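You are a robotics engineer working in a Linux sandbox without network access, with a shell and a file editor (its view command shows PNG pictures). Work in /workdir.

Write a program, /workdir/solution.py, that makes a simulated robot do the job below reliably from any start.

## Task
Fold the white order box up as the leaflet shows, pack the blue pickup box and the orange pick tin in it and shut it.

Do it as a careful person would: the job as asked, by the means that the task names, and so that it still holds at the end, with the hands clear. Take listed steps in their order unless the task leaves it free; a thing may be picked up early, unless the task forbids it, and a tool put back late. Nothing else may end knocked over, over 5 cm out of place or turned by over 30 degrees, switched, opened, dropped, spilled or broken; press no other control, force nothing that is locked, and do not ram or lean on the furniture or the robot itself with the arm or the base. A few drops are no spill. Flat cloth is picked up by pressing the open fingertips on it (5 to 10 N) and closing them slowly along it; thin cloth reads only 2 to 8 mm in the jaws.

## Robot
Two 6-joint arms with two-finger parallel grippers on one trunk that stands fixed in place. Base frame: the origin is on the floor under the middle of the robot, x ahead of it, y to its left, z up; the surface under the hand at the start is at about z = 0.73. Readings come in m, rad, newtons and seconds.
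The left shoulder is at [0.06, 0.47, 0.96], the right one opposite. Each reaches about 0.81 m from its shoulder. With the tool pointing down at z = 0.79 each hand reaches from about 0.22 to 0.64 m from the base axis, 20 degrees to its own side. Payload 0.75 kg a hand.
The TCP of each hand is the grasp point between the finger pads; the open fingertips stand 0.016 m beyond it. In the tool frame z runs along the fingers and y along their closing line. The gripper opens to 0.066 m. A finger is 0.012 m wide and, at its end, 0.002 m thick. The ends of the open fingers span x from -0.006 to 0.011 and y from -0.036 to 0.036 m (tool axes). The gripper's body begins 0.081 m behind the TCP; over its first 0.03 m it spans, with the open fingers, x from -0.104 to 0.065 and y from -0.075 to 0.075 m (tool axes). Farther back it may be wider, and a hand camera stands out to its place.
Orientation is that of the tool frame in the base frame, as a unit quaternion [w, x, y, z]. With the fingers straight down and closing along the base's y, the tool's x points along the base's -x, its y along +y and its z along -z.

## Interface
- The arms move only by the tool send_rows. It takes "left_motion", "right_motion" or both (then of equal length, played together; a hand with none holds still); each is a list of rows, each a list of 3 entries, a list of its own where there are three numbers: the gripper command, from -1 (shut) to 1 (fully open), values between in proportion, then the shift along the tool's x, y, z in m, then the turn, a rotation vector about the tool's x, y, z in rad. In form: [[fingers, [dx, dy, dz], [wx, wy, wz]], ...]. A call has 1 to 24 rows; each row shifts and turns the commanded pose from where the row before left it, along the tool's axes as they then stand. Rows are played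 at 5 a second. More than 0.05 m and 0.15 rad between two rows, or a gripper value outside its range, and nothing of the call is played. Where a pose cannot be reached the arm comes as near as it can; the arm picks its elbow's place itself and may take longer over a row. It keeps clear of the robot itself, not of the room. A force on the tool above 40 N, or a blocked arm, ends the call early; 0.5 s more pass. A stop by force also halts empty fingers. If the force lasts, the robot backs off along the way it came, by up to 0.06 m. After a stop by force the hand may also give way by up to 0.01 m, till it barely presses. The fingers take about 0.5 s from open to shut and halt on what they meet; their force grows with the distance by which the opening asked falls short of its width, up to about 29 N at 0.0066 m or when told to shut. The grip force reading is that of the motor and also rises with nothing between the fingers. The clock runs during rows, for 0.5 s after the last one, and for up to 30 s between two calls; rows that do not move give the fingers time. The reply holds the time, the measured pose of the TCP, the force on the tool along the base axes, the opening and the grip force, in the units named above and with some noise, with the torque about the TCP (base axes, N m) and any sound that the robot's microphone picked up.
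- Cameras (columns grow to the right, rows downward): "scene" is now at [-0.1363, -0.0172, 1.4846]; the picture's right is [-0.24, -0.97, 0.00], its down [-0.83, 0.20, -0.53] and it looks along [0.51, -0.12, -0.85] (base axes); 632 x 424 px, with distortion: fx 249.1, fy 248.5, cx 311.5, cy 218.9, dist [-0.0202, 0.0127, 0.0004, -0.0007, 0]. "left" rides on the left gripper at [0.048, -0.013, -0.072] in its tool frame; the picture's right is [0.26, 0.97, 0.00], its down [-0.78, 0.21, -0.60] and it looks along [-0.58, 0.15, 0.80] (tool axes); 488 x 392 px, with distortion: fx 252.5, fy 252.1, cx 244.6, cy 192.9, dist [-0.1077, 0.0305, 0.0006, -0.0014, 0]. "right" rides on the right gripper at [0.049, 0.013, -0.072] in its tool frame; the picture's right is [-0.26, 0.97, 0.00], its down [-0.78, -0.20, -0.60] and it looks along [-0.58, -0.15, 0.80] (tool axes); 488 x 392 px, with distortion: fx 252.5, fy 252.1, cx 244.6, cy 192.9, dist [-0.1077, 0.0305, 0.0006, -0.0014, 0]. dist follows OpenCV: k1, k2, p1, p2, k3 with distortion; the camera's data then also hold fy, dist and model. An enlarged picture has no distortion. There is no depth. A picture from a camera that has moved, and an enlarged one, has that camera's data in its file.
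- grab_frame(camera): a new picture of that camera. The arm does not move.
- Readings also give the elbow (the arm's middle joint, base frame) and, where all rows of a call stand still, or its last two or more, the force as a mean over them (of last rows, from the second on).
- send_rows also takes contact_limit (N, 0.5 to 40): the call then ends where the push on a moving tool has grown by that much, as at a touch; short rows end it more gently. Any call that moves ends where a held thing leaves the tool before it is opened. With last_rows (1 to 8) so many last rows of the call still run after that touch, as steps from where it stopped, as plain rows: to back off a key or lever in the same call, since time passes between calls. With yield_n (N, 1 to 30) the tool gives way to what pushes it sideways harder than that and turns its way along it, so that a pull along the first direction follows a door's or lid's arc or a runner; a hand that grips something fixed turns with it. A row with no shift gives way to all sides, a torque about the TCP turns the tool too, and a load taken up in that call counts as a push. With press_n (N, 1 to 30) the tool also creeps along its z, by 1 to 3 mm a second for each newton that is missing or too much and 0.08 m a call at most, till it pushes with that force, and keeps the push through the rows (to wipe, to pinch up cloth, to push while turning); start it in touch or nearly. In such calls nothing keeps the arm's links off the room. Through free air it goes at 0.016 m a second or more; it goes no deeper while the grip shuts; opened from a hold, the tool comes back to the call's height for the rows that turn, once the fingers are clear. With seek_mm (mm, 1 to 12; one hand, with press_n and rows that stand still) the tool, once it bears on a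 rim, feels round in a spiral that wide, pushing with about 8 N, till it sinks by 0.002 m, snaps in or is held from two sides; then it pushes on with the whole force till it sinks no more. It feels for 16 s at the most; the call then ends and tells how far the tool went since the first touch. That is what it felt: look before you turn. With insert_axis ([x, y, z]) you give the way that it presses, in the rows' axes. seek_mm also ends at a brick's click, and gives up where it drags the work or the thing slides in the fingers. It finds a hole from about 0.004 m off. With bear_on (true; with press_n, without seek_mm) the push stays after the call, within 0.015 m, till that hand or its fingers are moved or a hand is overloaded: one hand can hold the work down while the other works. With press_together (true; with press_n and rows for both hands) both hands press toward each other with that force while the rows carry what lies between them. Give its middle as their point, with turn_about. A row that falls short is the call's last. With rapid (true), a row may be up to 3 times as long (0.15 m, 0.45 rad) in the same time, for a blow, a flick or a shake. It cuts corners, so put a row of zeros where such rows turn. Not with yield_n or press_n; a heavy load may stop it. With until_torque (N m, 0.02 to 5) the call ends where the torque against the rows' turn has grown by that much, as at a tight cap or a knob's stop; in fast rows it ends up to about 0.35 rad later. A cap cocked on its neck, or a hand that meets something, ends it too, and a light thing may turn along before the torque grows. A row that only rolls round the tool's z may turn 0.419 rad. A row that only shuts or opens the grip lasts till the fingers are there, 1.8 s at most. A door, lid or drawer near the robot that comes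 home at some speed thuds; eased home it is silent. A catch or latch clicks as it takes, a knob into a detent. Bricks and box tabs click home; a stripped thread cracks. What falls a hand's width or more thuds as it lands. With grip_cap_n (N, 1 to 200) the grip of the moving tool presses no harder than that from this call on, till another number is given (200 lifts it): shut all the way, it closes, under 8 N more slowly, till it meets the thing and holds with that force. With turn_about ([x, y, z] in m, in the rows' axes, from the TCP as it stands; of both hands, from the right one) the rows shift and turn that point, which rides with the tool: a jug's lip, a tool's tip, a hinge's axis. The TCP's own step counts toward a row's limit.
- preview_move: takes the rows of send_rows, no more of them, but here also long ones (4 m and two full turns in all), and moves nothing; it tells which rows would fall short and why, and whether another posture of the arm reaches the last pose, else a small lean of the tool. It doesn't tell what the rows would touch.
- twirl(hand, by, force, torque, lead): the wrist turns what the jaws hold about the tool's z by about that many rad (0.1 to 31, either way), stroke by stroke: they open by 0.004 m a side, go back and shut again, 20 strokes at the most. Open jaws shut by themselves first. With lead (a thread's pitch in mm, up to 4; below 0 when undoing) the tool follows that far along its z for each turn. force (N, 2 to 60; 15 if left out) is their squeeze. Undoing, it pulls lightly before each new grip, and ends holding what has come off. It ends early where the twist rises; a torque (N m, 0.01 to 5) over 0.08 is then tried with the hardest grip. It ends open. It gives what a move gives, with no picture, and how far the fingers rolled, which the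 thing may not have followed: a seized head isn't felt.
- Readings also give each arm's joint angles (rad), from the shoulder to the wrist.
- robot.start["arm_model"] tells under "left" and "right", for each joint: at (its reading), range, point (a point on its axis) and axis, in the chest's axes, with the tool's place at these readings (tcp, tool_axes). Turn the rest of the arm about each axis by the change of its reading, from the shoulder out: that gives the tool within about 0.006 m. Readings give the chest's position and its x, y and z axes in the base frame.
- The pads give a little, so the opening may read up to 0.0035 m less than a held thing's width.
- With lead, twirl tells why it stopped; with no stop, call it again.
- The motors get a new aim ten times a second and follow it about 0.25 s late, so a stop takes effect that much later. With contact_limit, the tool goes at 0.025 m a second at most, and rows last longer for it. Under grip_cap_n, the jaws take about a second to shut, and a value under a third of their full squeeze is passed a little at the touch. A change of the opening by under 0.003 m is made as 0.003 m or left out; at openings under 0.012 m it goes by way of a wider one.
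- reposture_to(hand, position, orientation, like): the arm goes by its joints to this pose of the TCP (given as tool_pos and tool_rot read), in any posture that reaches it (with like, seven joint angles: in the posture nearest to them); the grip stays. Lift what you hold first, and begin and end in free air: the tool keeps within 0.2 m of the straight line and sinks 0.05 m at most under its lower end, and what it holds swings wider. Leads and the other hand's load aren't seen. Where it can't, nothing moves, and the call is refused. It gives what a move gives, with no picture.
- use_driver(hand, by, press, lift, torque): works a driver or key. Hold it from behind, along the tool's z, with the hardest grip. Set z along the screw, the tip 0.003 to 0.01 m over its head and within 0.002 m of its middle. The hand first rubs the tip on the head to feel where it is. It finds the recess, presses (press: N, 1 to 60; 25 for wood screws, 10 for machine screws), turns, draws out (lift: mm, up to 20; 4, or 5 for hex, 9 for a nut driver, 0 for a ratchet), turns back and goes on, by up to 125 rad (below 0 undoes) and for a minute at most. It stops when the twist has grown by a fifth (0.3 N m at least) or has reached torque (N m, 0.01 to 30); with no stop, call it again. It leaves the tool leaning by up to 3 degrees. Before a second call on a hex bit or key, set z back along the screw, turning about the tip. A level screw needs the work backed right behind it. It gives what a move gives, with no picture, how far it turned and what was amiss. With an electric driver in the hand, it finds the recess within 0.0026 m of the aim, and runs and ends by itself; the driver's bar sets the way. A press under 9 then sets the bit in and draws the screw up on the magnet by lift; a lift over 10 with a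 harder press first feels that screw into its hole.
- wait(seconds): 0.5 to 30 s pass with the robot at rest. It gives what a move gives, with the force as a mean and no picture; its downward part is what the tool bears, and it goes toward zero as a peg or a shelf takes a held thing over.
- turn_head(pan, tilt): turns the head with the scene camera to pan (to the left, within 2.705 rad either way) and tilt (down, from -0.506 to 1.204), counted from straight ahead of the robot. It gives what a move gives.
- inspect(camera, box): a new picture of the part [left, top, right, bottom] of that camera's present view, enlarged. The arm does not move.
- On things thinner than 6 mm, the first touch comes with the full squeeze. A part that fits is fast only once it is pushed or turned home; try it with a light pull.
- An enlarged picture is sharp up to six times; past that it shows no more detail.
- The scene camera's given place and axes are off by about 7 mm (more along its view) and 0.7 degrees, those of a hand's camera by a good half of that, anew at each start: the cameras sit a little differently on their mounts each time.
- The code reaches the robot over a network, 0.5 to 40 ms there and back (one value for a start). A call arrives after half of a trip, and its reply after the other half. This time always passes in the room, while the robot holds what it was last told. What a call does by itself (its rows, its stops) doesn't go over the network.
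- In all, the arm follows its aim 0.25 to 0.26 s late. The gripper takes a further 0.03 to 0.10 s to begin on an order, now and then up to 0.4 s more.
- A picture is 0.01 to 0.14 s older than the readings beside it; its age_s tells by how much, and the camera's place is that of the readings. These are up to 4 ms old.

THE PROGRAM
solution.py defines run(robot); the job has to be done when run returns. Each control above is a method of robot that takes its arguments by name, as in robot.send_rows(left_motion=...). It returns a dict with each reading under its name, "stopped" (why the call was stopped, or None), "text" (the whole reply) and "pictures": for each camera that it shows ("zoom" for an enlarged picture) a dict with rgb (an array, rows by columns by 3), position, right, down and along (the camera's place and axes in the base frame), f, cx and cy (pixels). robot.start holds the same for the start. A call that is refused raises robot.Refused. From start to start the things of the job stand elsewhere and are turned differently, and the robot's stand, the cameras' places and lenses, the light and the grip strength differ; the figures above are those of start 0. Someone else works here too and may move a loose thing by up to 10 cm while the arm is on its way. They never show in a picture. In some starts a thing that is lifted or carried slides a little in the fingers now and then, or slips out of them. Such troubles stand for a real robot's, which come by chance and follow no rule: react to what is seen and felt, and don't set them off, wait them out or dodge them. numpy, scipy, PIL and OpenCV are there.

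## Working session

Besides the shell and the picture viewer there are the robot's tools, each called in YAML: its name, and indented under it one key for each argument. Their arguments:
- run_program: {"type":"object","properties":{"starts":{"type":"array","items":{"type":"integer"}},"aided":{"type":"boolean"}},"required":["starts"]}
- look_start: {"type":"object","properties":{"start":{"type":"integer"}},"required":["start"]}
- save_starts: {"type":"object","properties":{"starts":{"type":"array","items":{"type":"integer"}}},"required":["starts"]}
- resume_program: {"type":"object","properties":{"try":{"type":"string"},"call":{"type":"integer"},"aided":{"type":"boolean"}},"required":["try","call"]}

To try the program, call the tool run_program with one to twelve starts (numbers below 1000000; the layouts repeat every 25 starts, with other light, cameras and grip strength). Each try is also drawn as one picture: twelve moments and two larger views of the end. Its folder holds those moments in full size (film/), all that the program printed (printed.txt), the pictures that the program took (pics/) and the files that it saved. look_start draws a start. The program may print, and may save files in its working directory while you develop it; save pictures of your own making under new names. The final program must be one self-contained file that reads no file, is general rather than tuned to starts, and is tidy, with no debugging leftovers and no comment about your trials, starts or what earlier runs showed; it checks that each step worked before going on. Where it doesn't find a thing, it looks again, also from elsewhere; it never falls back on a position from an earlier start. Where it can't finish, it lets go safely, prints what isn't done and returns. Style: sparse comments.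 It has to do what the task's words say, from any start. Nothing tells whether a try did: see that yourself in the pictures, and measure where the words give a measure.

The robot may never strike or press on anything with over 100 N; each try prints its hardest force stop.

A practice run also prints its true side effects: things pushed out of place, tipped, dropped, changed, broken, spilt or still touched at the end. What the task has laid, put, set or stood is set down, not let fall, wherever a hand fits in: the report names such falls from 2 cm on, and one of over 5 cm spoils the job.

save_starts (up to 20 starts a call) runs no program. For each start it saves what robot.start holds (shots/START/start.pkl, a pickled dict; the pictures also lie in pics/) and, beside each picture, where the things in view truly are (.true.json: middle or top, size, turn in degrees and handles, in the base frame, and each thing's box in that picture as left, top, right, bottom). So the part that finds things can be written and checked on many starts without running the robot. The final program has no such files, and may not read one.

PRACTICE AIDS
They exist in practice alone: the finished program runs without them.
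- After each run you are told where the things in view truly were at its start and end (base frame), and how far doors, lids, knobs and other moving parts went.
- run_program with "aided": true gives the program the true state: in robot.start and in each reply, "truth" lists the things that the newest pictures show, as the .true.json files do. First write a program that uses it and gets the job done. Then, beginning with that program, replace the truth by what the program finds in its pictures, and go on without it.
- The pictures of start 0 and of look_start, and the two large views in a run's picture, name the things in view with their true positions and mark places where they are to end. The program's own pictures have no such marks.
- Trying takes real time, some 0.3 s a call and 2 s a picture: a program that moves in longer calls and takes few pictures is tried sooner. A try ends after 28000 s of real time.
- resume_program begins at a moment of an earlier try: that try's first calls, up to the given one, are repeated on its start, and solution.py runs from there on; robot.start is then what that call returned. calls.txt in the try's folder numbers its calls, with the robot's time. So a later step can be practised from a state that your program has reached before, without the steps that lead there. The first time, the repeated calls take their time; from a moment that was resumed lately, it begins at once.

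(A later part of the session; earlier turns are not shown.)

```bash
cd /workdir && cat src/d_eyes.py src/c_see2.py
```

```text
CELL = 0.004
PLAN = np.stack(np.meshgrid(np.arange(-0.1, 1.2, CELL), np.arange(-0.75, 0.95, CELL), TABLE, indexing='ij'), -1)[:, :, 0]
CUBE = np.array(list(itertools.product((-1, 1), repeat=3)))
# Hand poses over the blank for calibration: place (mm), lean along u and v, roll (degrees).
SURVEY = {'left': [(-100, 270, 130, -10, -30, -20), (60, 130, 70, 0, 30, -170), (-80, 100, 130, 40, -40, 100),
                   (-160, 160, 110, 40, 15, -60), (-10, -190, 90, 10, -35, 40), (-60, -120, 50, -15, -25, 10)],
          'right': [(-60, -140, 70, 40, -35, 160), (-40, -190, 60, -5, 15, 80), (-70, -190, 80, 20, 40, 80),
                    (-110, -90, 50, -25, 40, 10), (-150, 60, 140, 20, 35, -50), (-160, -90, 90, 30, -10, 70)]}


def corners(box):
    return [box.place(np.full(len(panel[3]), i), np.pad(panel[3], ((0, 0), (0, 1)))) for i, panel in enumerate(PANELS.values())]


def warmth(view):
    """For each pixel: 1 where it is warmer and lighter than the table, -1 where it is like it, 0 where hidden."""
    tone = view.log[..., 0] - 0.88 * view.log[..., 1]
    xy = view.project(PLAN[95:190:2, 110:340:2])[0]
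    table = sample(tone, xy)[sample(view.hidden, xy, cv2.INTER_NEAREST, 1) == 0]
    return np.tanh((tone - np.percentile(table, 15) - 0.1) / 0.04) * (view.hidden == 0)


def locate(view, box, turns, reach):
    """Where the box's shadow on the table, as the camera casts it, best matches what isn't table."""
    seen = sample(warmth(view), view.project(PLAN)[0]).astype(np.float32)
    best, home = (-np.inf,), np.round((box.c - PLAN[0, 0])[:2] / CELL).astype(int)
    count = int(reach / CELL)
    seen = cv2.getRectSubPix(seen, (2 * (count + 130) + 1,) * 2, (int(home[1]), int(home[0])))
    for turn in turns:
        shadow = np.zeros((261, 261), np.uint8)
        for P in corners(Box(box.c, box.yaw + turn * DEG, box.angles)):
            P = view.p + (P - view.p) * (view.p[2] - TABLE) / (view.p[2] - P[:, 2:])
            cv2.fillPoly(shadow, [np.int32(((P - PLAN[tuple(home)])[:, 1::-1] / CELL + 130) * 8)], 1, shift=3)
        pattern = 2.0 * shadow - cv2.dilate(shadow, np.ones((11, 11))) - 0.75 * cv2.erode(shadow, np.ones((11, 11)))
        _, score, _, at = cv2.minMaxLoc(cv2.matchTemplate(seen, np.float32(pattern / np.abs(pattern).sum()), cv2.TM_CCORR))
        best = max(best, (score, turn, at))
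    score, turn, at = best
    return Box(box.c[:2] + (np.array(at[::-1]) - count) * CELL, box.yaw + turn * DEG, box.angles), score


def moved(box, by, names=()):
    return Box(box.c[:2] + by[:2], box.yaw + by[2], {**box.angles, **{name: box.angles[name] + a for name, a in zip(names, by[3:])}})


def track(views, was, changes, fixed=(), far=False):
    """Fit the box to the scene's view and those of the hands; the creases in changes should have moved to those angles, but may not have."""
    bare, old, expected = [np.minimum(warmth(view), 0) for view in views], was.angles, was.but(changes).angles

    def merit(box, views):
        edges = [Edges(view, box) for view in views]
        return sum(e.support().sum() + table[e.label >= 0].sum() * np.median(np.r_[e.pixel, 1]) ** 2 / 40 for e, table in zip(edges, bare))

    def refine(box, reaches):
        loose = [name for name in NAMES[1:] if name not in fixed and (name in changes or box.angles[name] > 2)]

        def model(x):
            return moved(box, x, loose), views[:1] + [view.nudged(by) for view, by in zip(views[1:], x[3 + len(loose):].reshape(-1, 6))]
        sigma = [0.01, 0.01, 0.05] + [5 if name in changes else 2 for name in loose] + ([0.002] * 3 + [0.005] * 3) * len(views[1:])
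        return model(fit(model, np.array(sigma), reaches)[0])

    def unbend(box, seen):
        """Try other angles for the creases that have moved or don't match."""
        edges = [Edges(view, box) for view in seen]
        owner, support = np.concatenate([e.owner for e in edges]), np.concatenate([e.support() for e in edges])
        for name in NAMES[1:]:
            if name not in fixed and (name in changes or len(views) > 2 and support[owner == NAMES.index(name)].sum() < -3):
                hinged = name in ('back wall', 'lid')
                angles = np.r_[box.angles[name], 0:max(old[name], expected[name], 0 if hinged else 92) + 20:3 if hinged else 6]
                box = max((box.but({name: a}) for a in angles), key=lambda b: merit(b, seen) - min(abs(b.angles[name] - expected[name]), 40) / 8)
        if 'lid' in changes:
            back, lid = box.angles['back wall'], box.angles['lid']
            box = max((box.bent(back + d, lid - d * k) for d in range(-36, 37, 4) for k in (1.05, 1.25) if -5 <= back + d < 95), key=lambda b: merit(b, seen))
        return box

    def search(guess):
        found = locate(views[0], guess, np.arange(-48, 49, 3) if far else np.arange(-12, 13, 2), 0.2 if far else 0.045)[0]
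        box, seen = max((refine(start, (10, 7, 4)) for start in (found, guess)), key=lambda fitted: merit(*fitted))
        between = [box.but({name: old[name] + (angle - old[name]) * t for name, angle in changes.items()}) for t in np.linspace(1, 0, 9)]
        box = max([box] + between, key=lambda box: merit(box, seen))
        for _ in range(3):
            before = box
            box, seen = refine(unbend(box, seen), (7, 5, 3, 2))
            if all(abs(box.angles[name] - before.angles[name]) < 5 for name in NAMES):
                break
        return box, seen
    guesses = [was.but(changes)] + [was] * int(len(views) > 2 and any(abs(expected[name] - old[name]) > 15 for name in changes))
    box, seen = max(map(search, guesses), key=lambda fitted: merit(*fitted))
    return box, [Edges(view, box).search(2).share() for view in seen], merit(box, seen)


class Camera:
    """A hand's camera: its given and its true place in the tool's frame."""

    def __init__(self, arm, picture):
        view, self.arm = View(picture), arm
        self.given = self.true = view.seen_from(arm.R.T @ (view.p - arm.tip), arm.R.T @ view.R)

    def shoot(self, robot):
        """A view, and the joints' readings for it."""
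        view = View(robot.grab_frame(camera=self.arm.name)['pictures'][self.arm.name])
        R = view.R @ self.given.R.T
        return view, self.arm.ik(view.p - R @ self.given.p, R)[0]

    def learn(self, views):
        """Find the fingers, which stay put in these views."""
        still = copy.copy(self.given)
        still.rgb = np.max([view.rgb for view in views], 0)
        grey = still.rgb.mean(2)
        still.hidden = cv2.dilate(np.uint8(grey < 0.5 * np.percentile(grey, 70)), np.ones((15, 15)))
        self.true = still.seen_from(still.p + find_fingers(still), still.R)

    def turned(self, by):
        return self.true.seen_from(rotv(by) @ self.true.p, rotv(by) @ self.true.R)

    def placed(self, view, q, by=np.zeros(9)):
        p, R = self.arm.chain(q + self.arm.offset + by[:6])[:2]
        true = self.turned(by[6:])
        view = view.seen_from(p + R @ true.p, R @ true.R)
        view.hidden = true.hidden
        return view


class Eyes(Motion):
    def __init__(self, robot):
        super().__init__(robot)
        self.scene, self.fix = View(robot.start['pictures']['scene']), np.zeros(6)
        self.cameras = {arm: Camera(arm, robot.start['pictures'][arm.name]) for arm in self.arms}
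        self.fixed, self.calibrated = (), False

    def mask(self, view):
        view.cover(view.hidden, np.array([(x, y, 0.835) for x in (-0.3, 0.197) for y in (-0.7, 0.7)]))
        for arm in self.arms:
            joints = arm.chain(arm.q)[3]
            fingers = [np.array([(x, s * (arm.opening / 2 + y), z) for xs, ys, z in (((-0.009, 0.009), (-0.004, 0.007), 0.004), ((-0.028, 0.028), (-0.002, 0.034), -0.06), ((-0.028, 0.028), (-0.002, 0.034), -0.1))
                                 for x in xs for y in ys]) for s in (1, -1)]
            parts = [np.vstack([joints[i] + CUBE * r, joints[k] + CUBE * r]) for i, k, r in ((1, 2, 0.05), (2, 4, 0.033))]
            for part in parts + [arm.tip + points @ arm.R.T for points in (*fingers, HULL[:16] * 1.08, np.vstack([HULL[:8], HULL[16:]]) * 1.08)]:
                view.cover(view.hidden, part)
        return view

    def zoom(self, points, margin=0.06):
        """An enlarged view of the scene round these points."""
        xy = self.scene.project((points[:, None] + CUBE * margin * [1, 1, 0]).reshape(-1, 3))[0]
        size = np.array(self.scene.size[::-1])
        half = np.array([3, 2]) * int(np.clip(np.ceil((np.ptp(xy, axis=0) / [6, 4]).max()), 18, size[0] // 6))
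        middle = np.clip((xy.min(0) + xy.max(0)) // 2, half, size - half).astype(int)
        reply = self.robot.inspect(camera='scene', box=np.r_[middle - half, middle + half].tolist())
        return self.mask(View(reply['pictures']['zoom']).nudged(self.fix))

    def look(self, changes=None):
        """Bring the model of the box up to date; parked hands look too. A box that has been moved is sought farther off."""
        changes, box = changes or {}, self.box
        hands = [self.shoot(arm) for arm in self.arms if self.calibrated and arm.parked()]
        for far, enough in ((False, 0.58), (True, 2), (False, 0.42)):
            guess = Box(box.c, box.yaw, self.box.angles)
            views = [self.zoom(np.vstack(corners(guess) + corners(guess.but(changes))), 0.18 if far else 0.05)] + hands
            box, shares, _ = track(views, guess, changes, self.fixed if self.calibrated else NAMES, far)
            self.views, self.shares = views, [round(share, 1) for share in shares]  #D
            if (shares[0] + np.mean(shares)) / 2 > enough:
                self.box = box
                return box
        raise Failed('the order box was lost from sight')

    def find_blank(self):
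        """Find the flat box; its known size also tells roughly where the scene camera sits."""
        def nudge(x):
            return x[3:9] + x[9] * np.r_[self.scene.R[:, 2], 0, 0, 0]
        for pan in (0, 0.5, -0.5, None):
            view = self.zoom(np.array([[0.15, -0.3, TABLE], [0.7, 0.6, TABLE]]))
            box = locate(view, Box((0.42, 0.1), 0), range(-180, 180, 4), 0.3)[0]
            sigma = np.array([0.04, 0.04, 0.1] + [0.004] * 3 + [0.008] * 3 + [0.025])
            x, (edges,) = fit(lambda x: (moved(box, x), [view.nudged(nudge(x))]), sigma, (20, 14, 10, 6, 4, 3))
            if edges.share() > 0.5:
                self.fix = self.fix + nudge(x)
                return moved(box, x)
            if pan is not None:
                self.take(self.robot.turn_head(pan=pan, tilt=0.95))
                self.scene = View(self.robot.grab_frame(camera='scene')['pictures']['scene'])
        raise Failed('the flat order box was not found')

    def shoot(self, arm):
        return self.cameras[arm].placed(*self.cameras[arm].shoot(self.robot))

    def find(self, item):
        """Look for an item from the head, and then through the right hand's camera from over the table."""
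        arm, shots = self.right, []
        for spot in (None, (0.36, -0.29), self.box.at(-20, -70)[:2], (0.52, -0.27), (0.3, -0.18), (0.52, -0.12), (0.4, -0.4)):
            if spot is not None:
                self.travel(arm, arm.finger(np.r_[spot, TABLE + 0.14]).but(w=JAWS))
            shots.append(self.shoot(arm))
            views = [self.zoom(np.array([[0.25, -0.45, TABLE], [0.7, 0.2, TABLE]]))] + shots[-2:]
            place = item.find(views, (0.48, -0.15), (0.3, 0.45))
            self.keep('goods', (views, item.name, place))  #D
            if place is not None:
                return place
        raise Failed(f'the {item.name} was not found')

    def calibrate(self):
        """Find the joints' offsets and the cameras' true places from pictures of the flat blank."""
        box = self.box
        shots, scenes = [], [self.zoom(np.vstack(corners(box)))]
        for arm, camera in self.cameras.items():
            for u, v, z, a, b, roll in SURVEY[arm.name]:
                self.travel(arm, Pose(box.at(u, v, z), box.B @ frame([np.tan(a * DEG), np.tan(b * DEG), -1], [-sin(roll), cos(roll), 0])))
                shots.append((arm, *camera.shoot(self.robot)))
            self.park(arm)
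            shots.append((arm, *camera.shoot(self.robot)))
            camera.learn([view for owner, view, _ in shots if owner is arm])
        scenes.append(self.zoom(np.vstack(corners(box))))
        own = {self.left: np.s_[9:18], self.right: np.s_[18:]}

        def model(x):
            return moved(box, x), [self.cameras[arm].placed(view, q, x[own[arm]]) for arm, view, q in shots] + [scene.nudged(x[3:9]) for scene in scenes]
        sigma = np.array([0.02, 0.02, 0.04] + [0.007, 0.007, 0.007, 0.012, 0.012, 0.012] + [0.02, 0.01, 0.01, 0.04, 0.03, 0.04, 0.003, 0.003, 0.003] * 2)
        x, edges = fit(model, sigma, (40, 28, 20, 14, 10, 7, 5, 4, 3))
        self.keep('cal', (shots, scenes, box, [c.true for c in self.cameras.values()]))  #D
        self.say('cal', round(min(e.share() for e in edges), 1))  #D
        if np.median([e.share() for e in edges]) < 0.4 or min(e.share() for e in edges[-2:]) < 0.5:
            raise Failed('the pictures of the blank do not agree')
        self.fix, self.calibrated = x[3:9], True
        for arm, camera in self.cameras.items():
            arm.correct(x[own[arm]][:6])
            camera.true = camera.turned(x[own[arm]][6:])
        self.box = moved(box, x)


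class Item:
    """A thing to pack: a block, the height at which its paint begins, the hue that tells it from the ground, and its spot in the tray (mm)."""

    def __init__(self, name, size, bare, hue, spot):
        self.name, self.size, self.bare, self.hue, self.spot = name, np.array(size) * MM, bare * MM, np.float32(hue), spot

    def across(self, view, places, gap):
        """The hue inside and outside the four sides of the outline; a place is the middle of the foot and the yaw."""
        angle, half = places[:, 3:] + np.arange(4) * np.pi / 2, np.resize(self.size[:2], 4)[:, None] / 2
        out = np.stack([np.cos(angle), np.sin(angle), 0 * angle], -1)
        middle = places[:, None, :3] + out * half
        middle[..., 2] += np.where(((view.p - middle) * out).sum(-1) < 0, self.size[2], self.bare)
        P = middle[:, :, None] + (np.cross(Z, out) * half[::-1])[:, :, None] * np.linspace(-0.7, 0.7, 5)[:, None]
        way = out[:, :, None] * (gap + view.project(P)[1][..., None] / view.K[0, 0])
        return np.array([sample(view.tint, view.project(P + t * way)[0].reshape(-1, 20, 2), outside=np.nan).reshape(-1, 4, 5) for t in (-2.5, -1, 1, 2.5)])

    def sharpness(self, views, places, gap):
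        steps = [(b - c) / (np.maximum(np.abs(a - d), np.abs(b - c)) + 0.03) for a, b, c, d in (self.across(view, places, gap) for view in views)]
        sides = np.nan_to_num(steps).mean(3)
        return sides.max(0).mean(1) + sides.max(0).min(1) + sides.mean((0, 2))

    def proof(self, views, place):
        """The share of the ground round the outline, on its worst side, that has less of the hue than nearly all within."""
        sides = []
        for view in views:
            inner, outer = np.split(self.across(view, place[None], 0.002)[:, 0], 2)
            sides.append((outer < np.percentile(np.nan_to_num(inner, nan=9), 12) - 0.01).mean((0, 2)))
        return (np.max(sides, 0).min() + np.max(sides, 0).mean()) / 2

    def find(self, views, middle, reach):
        """The item's place within reach of the middle, or None."""
        for view in views:
            view.tint = np.where(view.hidden, np.nan, view.log @ self.hue)
        xs, ys = (np.arange(m - r, m + r, 0.007) for m, r in zip(middle, np.resize(reach, 2)))
        layers = [np.array(list(itertools.product(xs, ys, [TABLE + 0.006], [yaw * DEG]))) for yaw in range(0, 180, 15)]
        places, scores = np.vstack(layers), np.concatenate([self.sharpness(views, layer, 0.005) for layer in layers])
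        steps, found = np.array(list(itertools.product((0, -1, 1), repeat=4))) * [1, 1, 1.5, 25], []
        for _ in range(16):
            place = places[scores.argmax()]
            scores[np.linalg.norm((places - place) * [1, 1, 0, 0.03], axis=1) < 0.02] = -9
            for gap in (4, 4, 3, 3, 2, 2, 2, 1.5, 1.5, 1, 1, 0.5):
                near = place + steps * gap * MM / 2
                near[:, 2] = np.clip(near[:, 2], TABLE - 0.002, TABLE + 0.012)
                place = near[self.sharpness(views, near, gap * MM).argmax()]
            found.append(place)
        proofs = np.array([self.proof(views, place) for place in found])
        best = (proofs + 0.4 * self.sharpness(views, np.array(found), 0.001)).argmax()
        self.scores = np.sort(proofs[[np.linalg.norm(p[:2] - found[best][:2]) > 0.04 for p in found]])[-1:].round(2), proofs[best].round(2)  #D
        return found[best] if proofs[best] > 0.74 else None


GOODS = (Item('blue pickup box', (100, 52, 21), 0, (-0.5, 0, 0.5), (-28, -15)),
         Item('orange pick tin', (59, 41, 17), 13, (1, -1.35, 0.35), (38, -20)))
```

```bash
cd /workdir && cat src/a_arm.py src/b_box.py
```

```text
"""Fold the order box, pack it and shut it.

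Card springs back, so each crease is folded well past its final angle. The hand cameras calibrate the arms and the
scene camera on the flat blank; from then on a model of the box is fitted to the scene camera's pictures.
"""
import contextlib
import copy
import itertools
import re

import cv2
import numpy as np
from scipy.spatial.transform import Rotation as Rot

X, Y, Z = np.eye(3)
DEG, MM = np.pi / 180, 0.001
TABLE = 0.73
JAWS = 0.066
TIP = np.array([0.003, 0, 0.016])
UPPER, FORE, HAND, CRANK = 0.3058, 0.3, np.array([0.003, 0, 0.216]), 0.196
FLANGE = np.array([[0, 0, 1.0], [0, 1, 0], [-1, 0, 0]])
LOW = np.array([-3.05, -1.81, 0.04, -3.05, -1.83, -3.05])
HIGH = np.array([3.05, 1.22, 3.10, 3.05, 2.19, 3.05])
STIFFNESS = np.array([77, 210, 190, 38, 60, 15])
EFFORT = np.array([3, 3, 3, 0.8, 1.2, 0.3])
# Corners of the hand's rail, camera, mount and wrist, from the fingertips.
HULL = np.array([[x, y, z] for xs, y0, zs in (((-25, 19), 75, (-97, -124)), ((45, 62), 22, (-86, -108)),
                                              ((-53, -107), 30, (-121, -156)), ((-38, 32), 35, (-216, -250)))
                 for x in xs for y in (-y0, y0) for z in zs]) * MM


class Failed(Exception):
    pass


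def sin(degrees):
    return np.sin(degrees * DEG)


def cos(degrees):
    return np.cos(degrees * DEG)


def unit(v):
    return np.asarray(v, float) / np.linalg.norm(v)


def rotv(v):
    return cv2.Rodrigues(np.asarray(v, float))[0]


def logr(R):
    return Rot.from_matrix(R).as_rotvec()


def frame(z, y):
    z = unit(z)
    y = unit(y - np.dot(y, z) * z)
    return np.column_stack([np.cross(y, z), y, z])


class Pose:
    """Point between the fingertips, tool axes, jaw opening, and the push wanted at a point of the tool."""

    def __init__(self, p, R, w=JAWS, F=(0, 0, 0), at=(0, 0, 0)):
        self.p, self.R, self.w = np.array(p, float), R, w
        self.F, self.at = np.array(F, float), np.array(at, float)

    def but(self, **changes):
        return Pose(**{**vars(self), **changes})

    def up(self, height):
        return self.but(p=self.p + height * Z, F=(0, 0, 0))

    def back(self, way):
        return self.but(p=self.p - way * self.R[:, 2], F=(0, 0, 0))

    def toward(self, other, t):
        def mix(a, b):
            return a + (b - a) * t
        return Pose(mix(self.p, other.p), self.R @ rotv(logr(self.R.T @ other.R) * t), mix(self.w, other.w),
                    mix(self.F, other.F), mix(self.at, other.at))


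class Arm:
    def __init__(self, name, start):
        self.name = name
        self.side = 1 if name == 'left' else -1
        self.shoulder = np.array([0.06, 0.47 * self.side, 0.96])
        self.trim = np.array([0, -0.004, -0.001, 0.007, -0.002, -0.003])
        self.q, self.offset = np.zeros((2, 6))
        self.home = Pose([0.3, 0.1 + 0.38 * self.side, 0.94], frame([0, -self.side * sin(20), -cos(20)], self.side * X))
        self.read(start)
        self.settle(self.opening)

    def read(self, reply):
        R = Rot.from_quat(np.roll(reply[self.name + '_tool_rot'], -1)).as_matrix()
        q = self.ik(reply[self.name + '_tool_pos'] + R @ TIP, R)[0] + self.offset
        self.went, self.q = np.clip((q - self.q) / 0.006, -1, 1), q
        self.tip, self.R = self.fk(q)[:2]
        self.opening, self.squeeze = reply[self.name + '_opening'], reply[self.name + '_grasp_force']

    def settle(self, w):
        """The commanded pose is the measured one."""
        self.aim, self.command = Pose(self.tip, self.R, w), self.tcp(self.q - self.offset)
        self.target = self.easy = self.q
        self.band, self.slack, self.run, self.load, self.bias = np.zeros((5, 6))

    def correct(self, change):
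        """The joints truly stand so much farther than was thought."""
        self.offset, self.q, self.target = self.offset + change, self.q + change, self.target + change
        self.tip, self.R = self.fk(self.q)[:2]
        self.aim = Pose(*self.fk(self.target)[:2], self.aim.w)

    def chain(self, q):
        R, p, axes, points = np.eye(3), self.shoulder, [], []
        links = (0 * X, UPPER * (X * np.sin(CRANK) + Z * np.cos(CRANK)), 0 * X, FORE * X, 0 * X, FLANGE @ HAND)
        for axis, angle, link in zip((Z, Y, Y, X, Y, X), q - [0, 0, np.pi / 2, 0, 0, 0], links):
            axes.append(R @ axis)
            points.append(p)
            R = R @ rotv(axis * angle)
            p = p + R @ link
        return p, R @ FLANGE, np.array(axes), np.array(points)

    def fk(self, q):
        p, R, axes, points = self.chain(q)
        return p, R, np.vstack([np.cross(axes, p - points).T, axes.T])

    def tcp(self, q):
        p, R = self.chain(q)[:2]
        return Pose(p - R @ TIP, R)

    def ik(self, p, R):
        d = p - R @ HAND - self.shoulder
        reach = np.linalg.norm(d)
        far = np.clip(reach, 0.05, UPPER + FORE - 1e-4)
        yaw, rise = np.arctan2(d[1], d[0]), np.arcsin(d[2] / reach)
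        upper, fore = (np.arccos((a * a + far * far - b * b) / (2 * a * far)) for a, b in ((UPPER, FORE), (FORE, UPPER)))
        shoulder, slope = np.pi / 2 - rise - upper - CRANK, fore - rise
        M = (rotv(Z * yaw) @ rotv(Y * slope)).T @ R @ FLANGE.T
        return np.array([yaw, shoulder, slope + np.pi / 2 - shoulder, np.arctan2(M[1, 0], -M[2, 0]),
                         np.arccos(np.clip(M[0, 0], -1, 1)), np.arctan2(M[0, 1], M[0, 2])]), reach

    def room(self, poses):
        """How comfortably the arm gets through these poses: under 0 it doesn't, 1 is ample."""
        worst, before = 1.0, None
        for pose in poses:
            q, reach = self.ik(pose.p, pose.R)
            q, hull = q - self.offset, pose.p + HULL @ pose.R.T
            plate = np.maximum(hull[:, 0] - 0.205, hull[:, 2] - 0.84).min()
            jump = before is not None and np.abs(q - before).max() > 2.5
            worst = min(worst, (0.592 - reach) / 0.05, (reach - 0.17) / 0.05, (np.minimum(q - LOW, HIGH - q).min() - 0.05) / 0.3,
                        (q[4] - 0.25) / 0.4, plate / 0.02, -1 if jump else 1)
            before = q
        return worst

    def row(self, pose):
        """One row to the pose, with what the soft joints need on top for their friction and for the push."""
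        q, reach = self.ik(pose.p, pose.R)
        far = reach - 0.45
        band = np.array([4.2, 11 + 28 * far, 5.2, 1.5, 1.5, 2]) / 1000
        sag = np.array([0, -55 * far, 44 * far + 220 * far ** 2, 0, 0, 0]) / 1000
        load = self.fk(q)[2].T @ np.r_[pose.F, np.cross(pose.R @ pose.at, pose.F)] / STIFFNESS
        self.slack = np.clip(self.slack + (q - self.target + load - self.load) / 0.002, -1, 1)
        self.run = np.where(self.run * (q - self.target) < 0, 0, self.run) + q - self.target
        self.target, self.load, self.aim, self.band = q, load, pose, band
        self.easy = q + band * self.slack + load + self.bias
        was, goal = self.command, self.tcp(np.clip(self.easy + sag + self.trim - self.offset, LOW, HIGH))
        shift, turn = was.R.T @ (goal.p - was.p), logr(was.R.T @ goal.R)
        share = 1 / max(1, np.linalg.norm(shift) / 0.049, np.linalg.norm(turn) / 0.148)
        self.command = was.toward(goal, share)
        return [float(np.clip(2 * pose.w / JAWS - 1, -1, 1)), (shift * share).tolist(), (turn * share).tolist()]

    def push(self):
        """The force that the tool puts on the work, from how far the joints are held back; smooth joints count most."""
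        J = self.fk(self.q)[2]
        J = J[:3] + np.cross(J[3:].T, self.R @ self.aim.at).T
        doubt = STIFFNESS * (0.004 + self.band * (1 - np.abs(self.went)))
        return np.linalg.lstsq(J.T / doubt[:, None], STIFFNESS * (self.easy - self.q - self.band * self.went) / doubt, rcond=None)[0]

    def learn(self):
        moved = np.abs(self.run) > 0.012
        change = 0.6 * (moved | (np.arange(6) > 2)) * np.clip(self.target - self.q, -0.015, 0.015)
        self.trim, self.easy = self.trim + change, self.easy - change
        self.target = self.q

    def lean_in(self):
        """Push harder where the work holds the hand back."""
        self.bias = np.clip(self.bias + 0.6 * (self.target - self.q), -EFFORT / STIFFNESS, EFFORT / STIFFNESS)

    def route(self, goal, height):
        """Over to the goal by the joints, with the fingertips at least this high."""
        ends = [e.up(max(0, height - e.p[2])) for e in (self.aim, goal)]
        qs = [self.ik(e.p, e.R)[0] for e in ends]
        count = int(max(np.abs(qs[1] - qs[0]).max() / 0.12, np.linalg.norm(ends[1].p - ends[0].p) / 0.036)) + 1
        way = []
        for t in np.linspace(0, 1, count + 1):
            pose = Pose(*self.fk(qs[0] + (qs[1] - qs[0]) * t)[:2], ends[0].toward(ends[1], t).w)
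            way.append(pose.up(max(0, height - pose.p[2])))
        return way + [goal]

    def parked(self):
        return np.linalg.norm(self.home.p - self.aim.p) < 0.003 and self.aim.w == JAWS

    def finger(self, p, least=0, out=None):
        """Shut fingers set on a point, leaning toward their shoulder as far as the reach asks."""
        out = unit((p - self.shoulder) * [1, 1, 0]) if out is None else out
        for lean in range(least, 60, 2):
            z = out * sin(lean) - Z * cos(lean)
            if np.linalg.norm(p - HAND[2] * z - self.shoulder) < 0.565:
                break
        return Pose(p + Z * 0.005 * sin(lean), frame(z, np.cross(Z, out)), 0.0)


class Motion:
    def __init__(self, robot):
        self.robot, self.clicks = robot, 0
        self.left, self.right = self.arms = [Arm(name, robot.start) for name in ('left', 'right')]

    def take(self, reply):
        for arm in self.arms:
            arm.read(reply)
        self.clicks += sum(line.count('click') for line in reply['text'].splitlines() if 'heard' in line)
        return reply

    def play(self, poses, anyway=False, **options):
        before = [dict(vars(arm)) for arm in self.arms]
        call = {arm.name + '_motion': [arm.row(pose) for pose in way] for arm, way in poses.items()}
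        text = self.robot.preview_move(**call)['text']
        if 'would fall short' in text and not anyway:
            for arm, state in zip(self.arms, before):
                vars(arm).update(state)
            raise Failed(text)
        return self.take(self.robot.send_rows(**call, **options))['stopped']

    def move(self, ways, step=0.035, turn=0.125, free=False, **options):
        """Take the hands through their poses; free says that they end in the open, where their lag can be learnt."""
        rows = {}
        for arm, way in ways.items():
            rows[arm], a = [], arm.aim
            for b in way:
                count = int(np.ceil(max(np.linalg.norm(b.p - a.p) / step, np.linalg.norm(logr(a.R.T @ b.R)) / turn,
                                        np.linalg.norm(b.F - a.F) / 4, 1) - 1e-6))
                rows[arm] += [a.toward(b, (i + 1) / count) for i in range(count)]
                a = b
        while any(rows.values()):
            count = min(24, max(map(len, rows.values())))
            poses = {arm: (way + [way[-1] if way else arm.aim] * count)[:count] for arm, way in rows.items()}
            stop = self.play(poses, **options)
            if stop:
                count = min(count, int(re.search(r'row (\d+)', stop + ' row 1').group(1)))
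                aims = {arm: poses[arm][count - 1] if arm in poses else arm.aim for arm in self.arms}
                for arm in self.arms:
                    arm.settle(aims[arm].w)
                if 'left the tool' not in stop:
                    raise Failed(stop)
                self.say('(left the tool)')  #D
                rows = {arm: [aims[arm]] + rows.get(arm, [])[count:] for arm in self.arms}
            else:
                rows = {arm: way[count:] for arm, way in rows.items()}
        if free:
            for arm in ways:
                arm.learn()

    def go(self, arm, *way, **options):
        self.move({arm: way}, **options)

    def travel(self, arm, goal, height=TABLE + 0.085):
        self.go(arm, *arm.route(goal, height), goal, free=True)

    def grip(self, arm, pose, cap=200):
        """Shut the jaws, wait till they rest, and tell their opening."""
        for _ in range(6):
            was = arm.opening
            self.go(arm, *[pose.but(w=0)] * 4, grip_cap_n=cap)
            if was - arm.opening < 0.0005 and arm.squeeze > 4:
                break
        return arm.opening

    def release(self, arm, pose, w):
        for _ in range(3):
            self.go(arm, *[pose.but(w=w)] * 2, grip_cap_n=200)
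            if arm.opening > w - 0.004:
                return
        raise Failed(f'the {arm.name} jaws did not open')

    def park(self, *arms):
        """Take hands aside, out of the scene camera's way, with their cameras toward the box."""
        self.move({arm: arm.route(arm.home, max(TABLE + 0.1, arm.aim.p[2])) for arm in arms or self.arms if not arm.parked()}, free=True)


def mirrored(half):
    return half + [(-u, v) for u, v in half[::-1]]


# name: the panel it hangs on, a point of its crease, the way out from that, its outline (mm, on the flat blank)
PANELS = {
    'floor': (None, (0, 0), (0, 1), mirrored([(91.5, -98.3), (91.5, 94.9)])),
    'front wall': ('floor', (0, -98.3), (0, -1), mirrored([(91.5, -148.3), (91.5, -98.3)])),
    'wall top': ('front wall', (0, -148.3), (0, -1), mirrored([(90, -155.2), (90, -148.3)])),
    'inner wall': ('wall top', (0, -155.2), (0, -1), mirrored([(33, -202), (34, -205), (67, -205), (68, -202), (86, -202), (88.5, -155.2)])),
    'back wall': ('floor', (0, 94.9), (0, 1), mirrored([(91.5, 94.9), (91.5, 144.8)])),
    'lid': ('back wall', (0, 144.8), (0, 1), mirrored([(87.5, 144.8), (87.5, 328)])),
    'lid flap': ('lid', (0, 328), (0, 1), mirrored([(83, 328), (71, 370)]))}
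for side, s in (('left', -1), ('right', 1)):
    for name, parent, crease, out, outline in (
            ('side', 'floor', (91.5, 0), (1, 0), [(91.5, -95), (141.8, -95), (141.8, 91.4), (91.5, 91.4)]),
            ('front ear', side + ' side', (0, -95), (0, -1), [(94, -153.5), (129.5, -153.5), (139.5, -133.5), (139.5, -95), (94, -95)]),
            ('back ear', side + ' side', (0, 91.4), (0, 1), [(94, 91.4), (139.5, 91.4), (139.5, 129), (129.5, 149), (94, 149)]),
            ('lid wing', 'lid', (87.3, 0), (1, 0), [(87.3, 151), (98, 154.5), (108, 163), (118, 178), (128.5, 197), (128.5, 305.5), (87.3, 321.5)])):
        PANELS[f'{side} {name}'] = parent, (s * crease[0], crease[1]), (s * out[0], out[1]), [(s * u, v) for u, v in outline[::s]]
NAMES = list(PANELS)
HALF = 1.5


def fold(angles):
    """Where each panel lies in the box's frame: a turn and a shift (mm) for its points on the flat blank."""
    places = {None: (np.eye(3), HALF * Z)}
    for name, (parent, crease, out, _) in PANELS.items():
        (R, t), Q, o = places[parent], rotv(np.array([out[1], -out[0], 0]) * angles.get(name, 0) * DEG), np.array([*crease, 0])
        places[name] = R @ Q, t + R @ (o - Q @ o)
    return [np.array([places[name][k] for name in NAMES]) for k in (0, 1)]


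def outline_points(step=3.5):
    """Points along the panels' outlines: the panel, the place, the way along, and whether it is a cut edge."""
    rows = []
    for i, name in enumerate(NAMES):
        corners = np.array(PANELS[name][3], float)
        for a, b in zip(corners, np.roll(corners, -1, 0)):
            count = int(np.linalg.norm(b - a) / step)
            rows += [(i, *(a + (b - a) * (k + 0.5) / count), 0, *unit(b - a), 0) for k in range(count)]
    rows = np.array(rows)
    outlines = [np.float32(panel[3]) for panel in PANELS.values()]
    cut = [all(cv2.pointPolygonTest(outline, (u + dv, v - du), False) < 0 for outline in outlines) for _, u, v, _, du, dv, _ in rows]
    return rows[:, 0].astype(int), rows[:, 1:4], rows[:, 4:], np.array(cut)


OWNER, POINTS, ALONG, CUT = outline_points()


class Box:
    """Where the box's floor lies, and how far each crease is folded (degrees)."""

    def __init__(self, c, yaw, angles=None):
        self.c, self.yaw, self.B = np.array([c[0], c[1], TABLE]), yaw, rotv(Z * yaw)
        self.angles = {**dict.fromkeys(NAMES, 0.0), **(angles or {})}

    def at(self, u, v, z=0.0):
        return self.c + self.B @ np.array([u, v, z]) * MM

    def but(self, angles):
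        return Box(self.c, self.yaw, {**self.angles, **angles})

    def bent(self, back, lid):
        return self.but({'back wall': back, 'lid': lid})

    def lid(self, u, s, n=0.0):
        """A point by the lid, and the lid's axes: across it, along it from its crease, and off its inner face."""
        back = self.angles['back wall']
        L = self.B @ rotv(X * (back + self.angles['lid']) * DEG)
        return self.at(0, 94.9 + 50 * cos(back), HALF + 50 * sin(back)) + L @ [u, s, n] * MM, L

    def stages(self, goal, count):
        return [Box(self.c + (goal.c - self.c) * t, self.yaw + (goal.yaw - self.yaw) * t, self.angles) for t in np.linspace(0, 1, count)]

    def place(self, owner, points, folded=None):
        """Where points of the flat blank now lie; owner tells their panels."""
        R, t = folded or fold(self.angles)
        return self.c + (np.einsum('nij,nj->ni', R[owner], points) + t[owner]) @ self.B.T * MM
```

```bash
cd /workdir && cat src/e_tray.py
```

```text
SIDE = {-1: 'left', 1: 'right'}
END = {-1: 'front', 1: 'back'}


def moment(angle, rest):
    """What a crease of 190 mm takes to hold at this angle (N mm)."""
    return 230 * np.clip((angle - rest) / (rest * 2 / 3 + 13.5), 0, 1)


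class Crease:
    """A crease that lies on the table, and a hand set to it that leans toward its shoulder."""

    def __init__(self, box, name, arm, along, lean):
        _, (u, v), out, _ = PANELS[name]
        self.name, self.lean, self.width = name, lean, 50.3
        self.n = box.B @ np.array([*out, 0.0])
        self.a = np.cross(Z, self.n)
        self.flip = np.sign(self.a @ (arm.shoulder - box.at(u, v)))
        self.a *= self.flip
        self.o = box.at(u, v) + self.a * along * MM

    def tip(self, out, z, w, push=(0, 0), tilt=12, lean=None):
        """The outer fingertip so far outside the crease and above the table; a tilt raises the inner one."""
        lean = self.lean if lean is None else lean
        across = cos(tilt) * self.n - sin(tilt) * Z
        back = cos(lean) * (cos(tilt) * Z + sin(tilt) * self.n) + sin(lean) * self.a
        p = self.o + (self.n * out + Z * (z + 5 * sin(lean))) * MM - across * w / 2
        return Pose(p, frame(-back, self.flip * across), w, push[0] * self.n + push[1] * Z, self.flip * Y * w / 2)

    def bend(self, angle, depth, w, rest, squeeze=0.0):
        """The finger holds the flap at this angle, its tip so far past the flap's edge."""
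        along, normal = np.array([cos(angle), sin(angle)]), np.array([-sin(angle), cos(angle)])
        slope = min(17, 90 - angle)
        tip = self.width * along - HALF * normal + [0, HALF] - depth * np.array([sin(slope), cos(slope)])
        push = moment(angle, rest) / (self.width - depth * (slope < 17)) * normal - squeeze * along
        return self.tip(tip[0], max(tip[1], 0), w, push)

    def anchor(self, arm):
        """Take the crease's place from where the fingertip has met the work."""
        self.o = self.o + arm.tip + arm.R @ arm.aim.at - arm.aim.p - arm.aim.R @ arm.aim.at

    def felt(self, arm):  #D
        d = (arm.tip + arm.R @ (self.flip * Y) * arm.opening / 2 - self.o) / MM  #D
        return np.round([d @ self.n, d[2] - 5 * sin(self.lean)]).astype(int).tolist()  #D


class Tray(Eyes):
    """Steps 2 to 5 of the leaflet."""

    def shift(self, goal, spots):
        """Slide the box to the goal under two fingers."""
        ways = {}
        for arm, choice in zip(self.arms, spots):
            tracks = [[arm.finger(b.at(u, v, 3)) for b in self.box.stages(goal, 4)] for u, v in choice if v > -98 or self.box.angles['front wall'] < 5]
            ways[arm] = max(tracks, key=lambda way: min(arm.room(way), 0.3))
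        self.move({arm: arm.route(way[0].up(0.015), TABLE + 0.1) for arm, way in ways.items()}, free=True)
        self.move({arm: [way[0], way[0].but(F=-10 * Z)] + [p.but(F=3 * unit(way[-1].p - way[-2].p) - 10 * Z) for p in way[1:] + way[-1:] * 2]
                   + [way[-1].but(F=-6 * Z), way[-1], way[-1].up(0.015)] for arm, way in ways.items()}, step=0.012)
        self.move({arm: [way[-1].up(0.08)] for arm, way in ways.items()})
        self.box = Box(goal.c, goal.yaw, self.box.angles)

    def hold(self, arm, p, press=17, lean=22, out=None):
        """The pose in which shut fingers press on a point."""
        pose = arm.finger(p, lean, out).but(F=-press * Z)
        return max((pose.but(R=pose.R @ rotv(Z * roll * DEG)) for roll in (0, 30, -30, 60, -60)), key=lambda pose: min(arm.room([pose]), 0.9))

    def against(self, arm, way, other, hold):
        """Move one hand while the other holds the work against its push."""
        self.move({arm: way, other: [hold.but(F=hold.F - 0.6 * p.F * [1, 1, 0]) for p in way]})

    def engage(self, arm, c, w, other, hold, push):
        """Pin the blank with one hand; slide a fingertip of the other along the table to the flap's edge."""
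        rest = self.box.angles[c.name]
        edge, away = c.width * (cos(rest) - 0.3 * sin(rest)), c.width + 10
        self.move({arm: arm.route(c.tip(away, 30, w), TABLE + 0.09), other: other.route(hold.up(0.03), TABLE + 0.09)}, free=True)
        self.move({arm: [c.tip(away, 12, w)], other: [hold.up(0.012)]}, free=True, step=0.008)
        self.move({arm: [c.tip(away, 0, w), c.tip(away, 0, w, (0, -5))], other: [hold.up(0), hold]}, step=0.005)
        self.against(arm, [c.tip(edge + 5, 0, w, (-3, -4)), c.tip(edge, 0, w, (-6, -4)), c.tip(edge, 0, w, (-push, -4))], other, hold)
        self.say('engaged', round(edge), c.felt(arm))  #D
        c.anchor(arm)
        return edge

    def hands(self, s):
        """The hand that folds this side, and the one that holds."""
        return (self.left, self.right) if s > 0 else (self.right, self.left)

    def pry(self, s):
        """Break in the crease of one side: that side is pinned, and the blank is lifted by its other edge."""
        arm, other = self.hands(-s)
        c, hold, w = Crease(self.box, SIDE[-s] + ' side', arm, 0, 22), self.hold(other, self.box.at(120 * s, 0, 3)), 0.05
        push = 10 if self.box.angles[c.name] < 4 else 6
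        span = 183 + self.engage(arm, c, w, other, hold, push)
        need = 270 / span

        def lift(t):
            return c.tip(span * cos(t) - 183, span * sin(t), w, (-push * cos(t) - need * sin(t), need * cos(t) - push * sin(t)))
        self.against(arm, [lift(t) for t in (1.5, 4, 7, 11, 16, 21, 26, 31, 36, 37)], other, hold)
        self.say('pried', SIDE[s] + ' side')  #D
        self.against(arm, [lift(t) for t in (30, 22, 14, 8, 4)] + [c.tip(c.width, 15, w), c.tip(c.width + 15, 15, w)], other, hold)
        self.move({arm: [arm.aim.up(0.06)], other: [hold.up(0), hold.up(0.08)]})

    def sweep(self, s, top=142):
        """Fold a side in, far enough over for it to spring back upright."""
        arm, other = self.hands(s)
        c, w, rest = Crease(self.box, SIDE[s] + ' side', arm, 20, 30), 0.036, self.box.angles[SIDE[s] + ' side']
        hold = self.hold(other, self.box.at(-40 * s, 60 * other.side, 3), 17, 28, -other.side * self.box.B @ Y)
        if rest < 16:
            self.engage(arm, c, w, other, hold, 7)
        else:
            outside = c.tip(c.width * cos(rest) + 12, max(c.width * sin(rest) - 15, 3), w)
            self.move({arm: arm.route(outside.up(0.04), TABLE + 0.09), other: other.route(hold.up(0.012), TABLE + 0.09)}, free=True)
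            self.move({arm: [outside], other: [hold.up(0), hold]}, step=0.012)
        squeeze = 8 * (rest < 45)
        for pair in np.reshape(np.r_[rest + 6, rest + 14, np.linspace(rest + 24, top, 11), top], (-1, 2)):
            self.against(arm, [c.bend(t, min(15, c.width * sin(rest) + 0.3 * (t - rest)), w, rest, squeeze * cos(min(1.2 * t, 90))) for t in pair], other, hold)
            arm.lean_in()
        self.say('swept', c.name)  #D
        arm.bias = np.zeros(6)
        self.against(arm, [c.bend(t, 15, w, 75) for t in np.linspace(top - 10, 68, 5)] + [c.tip(26, 70, w)], other, hold)
        self.move({arm: [arm.aim.up(0.02)], other: [hold.up(0), hold.up(0.09)]})

    def round_ear(self, s, e, lean, top=162):
        """One finger takes an ear round by its free end, then the jaws pinch it toward its side."""
        def pose(angle, push=1.3):
            late = np.clip(angle / 90, 0, 1)
            r = (56 - 0.33 * lean) * (1 - late) + 38 * late
            w = min(60, 2 * r * sin(angle) - 8) if angle > 90 else np.clip(1.2 * angle, 0, 60)
            p = self.box.at(s * (99.5 - r * sin(angle) + w / 2), -1.8 + e * (93.2 + r * cos(angle)), 27)
            R = frame([0, -e * sin(lean), -cos(lean)], X * e)
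            return Pose(p, self.box.B @ R, w * MM, self.box.B @ [-s * cos(angle), -e * sin(angle), 0] * push * (angle < 140))
        return ([pose(-36, 0)] + [pose(t) for t in (-10, 5, 20, 35, 50, 50, 65, 80, 95, 110, 125, 140, 152, top, top, top, top)]
                + [pose(t, 0) for t in (140, 115, 90, 65)])

    def ear(self, s, e):
        """Fold in an ear at the back (e = 1) or the front. For a side's first ear the holding finger backs that side."""
        arm, other = self.hands(e)
        u, v, lean = (62 * s, -64, 41) if e > 0 else (8, 62, 32)
        hold = other.finger(self.box.at(u, v, 3), lean, self.box.B @ Y * e).but(F=-15 * Z)
        way = max((self.round_ear(s, e, lean) for lean in (30, 20, 10, 38, 45)), key=lambda way: min(arm.room(way), 0.3))
        self.move({arm: arm.route(way[0].up(0.045), TABLE + 0.09), other: other.route(hold.up(0.055), TABLE + 0.09)}, free=True)
        self.go(other, hold.up(0.012), free=True, step=0.015)
        self.move({arm: way[:1], other: [hold.up(0), hold]}, step=0.015)
        self.go(arm, *way[1:7])
        self.say('half', f'{SIDE[s]} {END[e]} ear', SIDE[s] + ' side', round(e * (arm.tip - arm.aim.p) @ self.box.B @ Y / MM))  #D
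        if e * (arm.tip - arm.aim.p) @ self.box.B @ Y > 0.012:
            self.go(arm, *[pose.but(p=pose.p + self.box.B @ [0, 0.025 * e, 0], F=0 * Z) for pose in (arm.aim, way[2], way[0])])
            raise Failed('an ear jammed')
        self.go(arm, *way[7:-4])
        self.say('round', f'{SIDE[s]} {END[e]} ear')  #D
        self.go(arm, *way[-4:], way[-1].up(0.06))
        self.go(other, hold.up(0), hold.up(0.09))

    def astride(self, s, v):
        """Shut jaws at the foot of a side wall, leaning so that they hold it upright."""
        return Pose(self.box.at(s * 92.5, v, 9), self.box.B @ frame([s * sin(9), -sin(30), -cos(30)], X), 0.0)

    def wide(self, take, s, w):
        """The same, with the jaws so far open round the leaning wall."""
        return take.but(p=take.p + w * (self.box.B @ X * s * 0.4 * cos(self.box.angles[SIDE[s] + ' side']) + Z / 8), w=w)

    def pinch(self, arm, take, s):
        self.go(arm, *[self.wide(take, s, w) for w in (0.056, 0.056, 0.04, 0.02, 0, 0, 0)], grip_cap_n=14, step=0.02)
        if not 0.001 < self.grip(arm, take, 14) < 0.006:
            raise Failed(f'a side wall was not gripped (jaws at {arm.opening:.4f})')

    def unpinch(self, arm, take):
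        self.go(arm, take, *[take.but(w=w).up(h) for w, h in ((0, 0), (0.012, 0.001), (0.014, 0.002), (0.02, 0.012), (0.034, 0.025))],
                take.but(w=0.04).up(0.08), step=0.02)

    def tip_tray(self):
        """Break in the front crease: the front wall is pinned and the tray is tipped by its near side, pinched upright."""
        box, arm, other = self.box, self.left, self.right
        hold = self.hold(other, box.at(0, -120, 3), 17, 34, box.B @ Y)
        take, hinge = self.astride(-1, 28), box.at(0, -98.3, HALF)

        def tipped(angle):
            Q = rotv(box.B @ X * angle * DEG)
            return Pose(hinge + Q @ (take.p - hinge), Q @ take.R, 0.0, Q @ Z * 2.2 * (angle > 0))
        self.move({arm: arm.route(self.wide(take, -1, 0.056).up(0.06), TABLE + 0.09), other: other.route(hold.up(0.012), TABLE + 0.09)}, free=True)
        self.go(other, hold.up(0), hold)
        self.pinch(arm, take, -1)
        self.go(arm, *[tipped(t) for t in np.linspace(5, 40, 8)], tipped(40))
        self.say('tipped', 'left side', 'front wall')  #D
        self.go(arm, *[tipped(t).but(F=0 * Z) for t in (34, 27, 20, 15)])
        self.go(other, hold.up(0), hold.up(0.07), other.finger(box.at(0, -300, 150), 30))
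        self.go(arm, *[tipped(t).but(F=0 * Z) for t in (10, 5, 0, 0)])

    def roll(self):
        """Stand the front wall up and roll its inner wall over the ears, till its tabs click into the floor."""
        arm, other, near, flat = self.right, self.left, self.astride(-1, 28), self.box.angles['front wall'] < 8
        if flat:
            self.tip_tray()
        else:
            self.travel(other, self.wide(near, -1, 0.056).up(0.06), TABLE + 0.09)
            self.pinch(other, near, -1)
        self.go(other, near.up(-0.003).but(F=-15 * Z))
        box = self.look({'left side': 90, 'front wall': 14 if flat else self.box.angles['front wall']})
        if box.angles['front wall'] < 6:
            raise Failed('the front crease was not broken in')
        c, far = Crease(box, 'front wall', arm, 25, 20), self.astride(1, 15)
        names = 'front wall', 'wall top', 'inner wall'  #D

        def lead(out, z, tilt, w, push=(0, 0)):
            """The leading fingertip at this place; the other trails it."""
            pose = c.tip(out + w * cos(tilt), z - w * sin(tilt), w * MM, push, tilt, 22 * (1 - tilt / 45))
            return pose.but(at=-pose.at)

        def under(angle, r):
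            return lead(r * cos(angle), r * sin(angle) + HALF, 45, 0, (-2.8 * sin(angle), 2.8 * cos(angle)))

        def over(angle, r, tilt, w):
            return lead(-3 - 4 * min(angle / 135, 1) - r * sin(angle) + 2 * cos(angle), 53 + r * cos(angle) + 2 * sin(angle), tilt, w,
                        (-7 * max(cos(angle), 0), -7 * sin(angle)))

        def vice(w, tilt):
            return lead(0, 0, tilt, w).but(p=lead(-max(w, 10) / 2 + 2, 3, 0, 0).p)
        rest, hold = box.angles['front wall'], other.aim
        if box.angles['wall top'] + box.angles['inner wall'] < 35:
            end, low = 106 * cos(rest), max(104 * sin(rest) - 11, 7)
            self.travel(arm, lead(end + 13, low + 9, 45, 0), TABLE + 0.09)
            self.against(arm, [lead(end + out, low, 45, 0) for out in (13, 2, -9)], other, hold)
            self.against(arm, [under(t, r) for t, r in ((rest + 4, 93), (rest + 12, 89), *[(t, 84) for t in np.linspace(rest + 24, 90, 5)])], other, hold)
            way = [over(10, 33, 45, 20), over(25, 34, 45, 42), over(40, 35, 45, 56), over(55, 35, 42, 58)]
        else:
            self.travel(arm, lead(25, 78, 50, 66), TABLE + 0.1)
            way = [lead(out, z, tilt, 66, (-3, 0)) for out, z, tilt in ((8, 76, 50), (-10, 77, 49), (-25, 77, 47), (-35, 73, 43))]
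        self.against(arm, way + [over(76, 35, 33, 56)], other, hold)
        self.say('over', *names)  #D
        self.unpinch(other, hold.up(0.003))
        self.travel(other, self.wide(far, 1, 0.056).up(0.063))
        self.pinch(other, far, 1)
        self.go(other, far.up(-0.003).but(F=-8 * Z))
        self.go(arm, over(85, 35, 28, 52), over(92, 35, 24, 49), over(105, 35, 17, 46), over(120, 36, 9, 42))
        self.go(arm, over(135, 40, 0, 40), over(146, 47, -4, 36), over(152, 53, -5, 33), *[lead(-29, 3, -5, 33)] * 2, grip_cap_n=200)
        self.say('down', *names, 'left front ear', 'right front ear')  #D
        self.go(arm, *[vice(w, tilt) for w, tilt in ((26, -5), (20, -3), (14, -1), (7, 1), (0, 3), (0, 5), (0, 5))])
        for _ in range(4):
            if arm.opening > 0.0105:
                self.go(arm, *[vice(0, tilt) for tilt in (0, -5, -5, 0, 6, 6)])
        self.say('vice', *names)  #D
        self.unpinch(other, far)
        self.go(arm, *[vice(0, 0)] * 3, grip_cap_n=10)
        for attempt, inward in enumerate((4, 2, 6, 0, 4)):
            if self.clicks:
                break
            top = box.at(70, (arm.tip - box.c) @ box.B @ Y / MM + inward, 52)
            press = other.finger(top, 35, box.B @ [-sin(12), -cos(12), 0]).but(F=-(18 + 3 * attempt) * box.B @ [0, 0.3, 1])
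            self.travel(other, press.up(0.018), TABLE + (0.07 if attempt else 0.085))
            self.go(other, press.up(0), step=0.007)
            self.against(other, [press.up(0).toward(press, t) for t in (0.2, 0.4, 0.6, 0.8, 1, 1)], arm, vice(0, 0))
            self.say('press', self.clicks, 'wall top', np.round(box.B.T @ (other.tip - arm.tip) / MM).tolist())  #D
            if not self.clicks:
                self.release(arm, vice(0, 0), 0.014)
                self.grip(arm, vice(0, 0), 10)
            self.go(other, press.up(0), press.up(0.018))
        self.go(other, other.aim.but(p=box.at(50, 10, 105)))
        self.release(arm, vice(0, 0), 0.026)
        self.go(arm, arm.aim.up(0.07))
```

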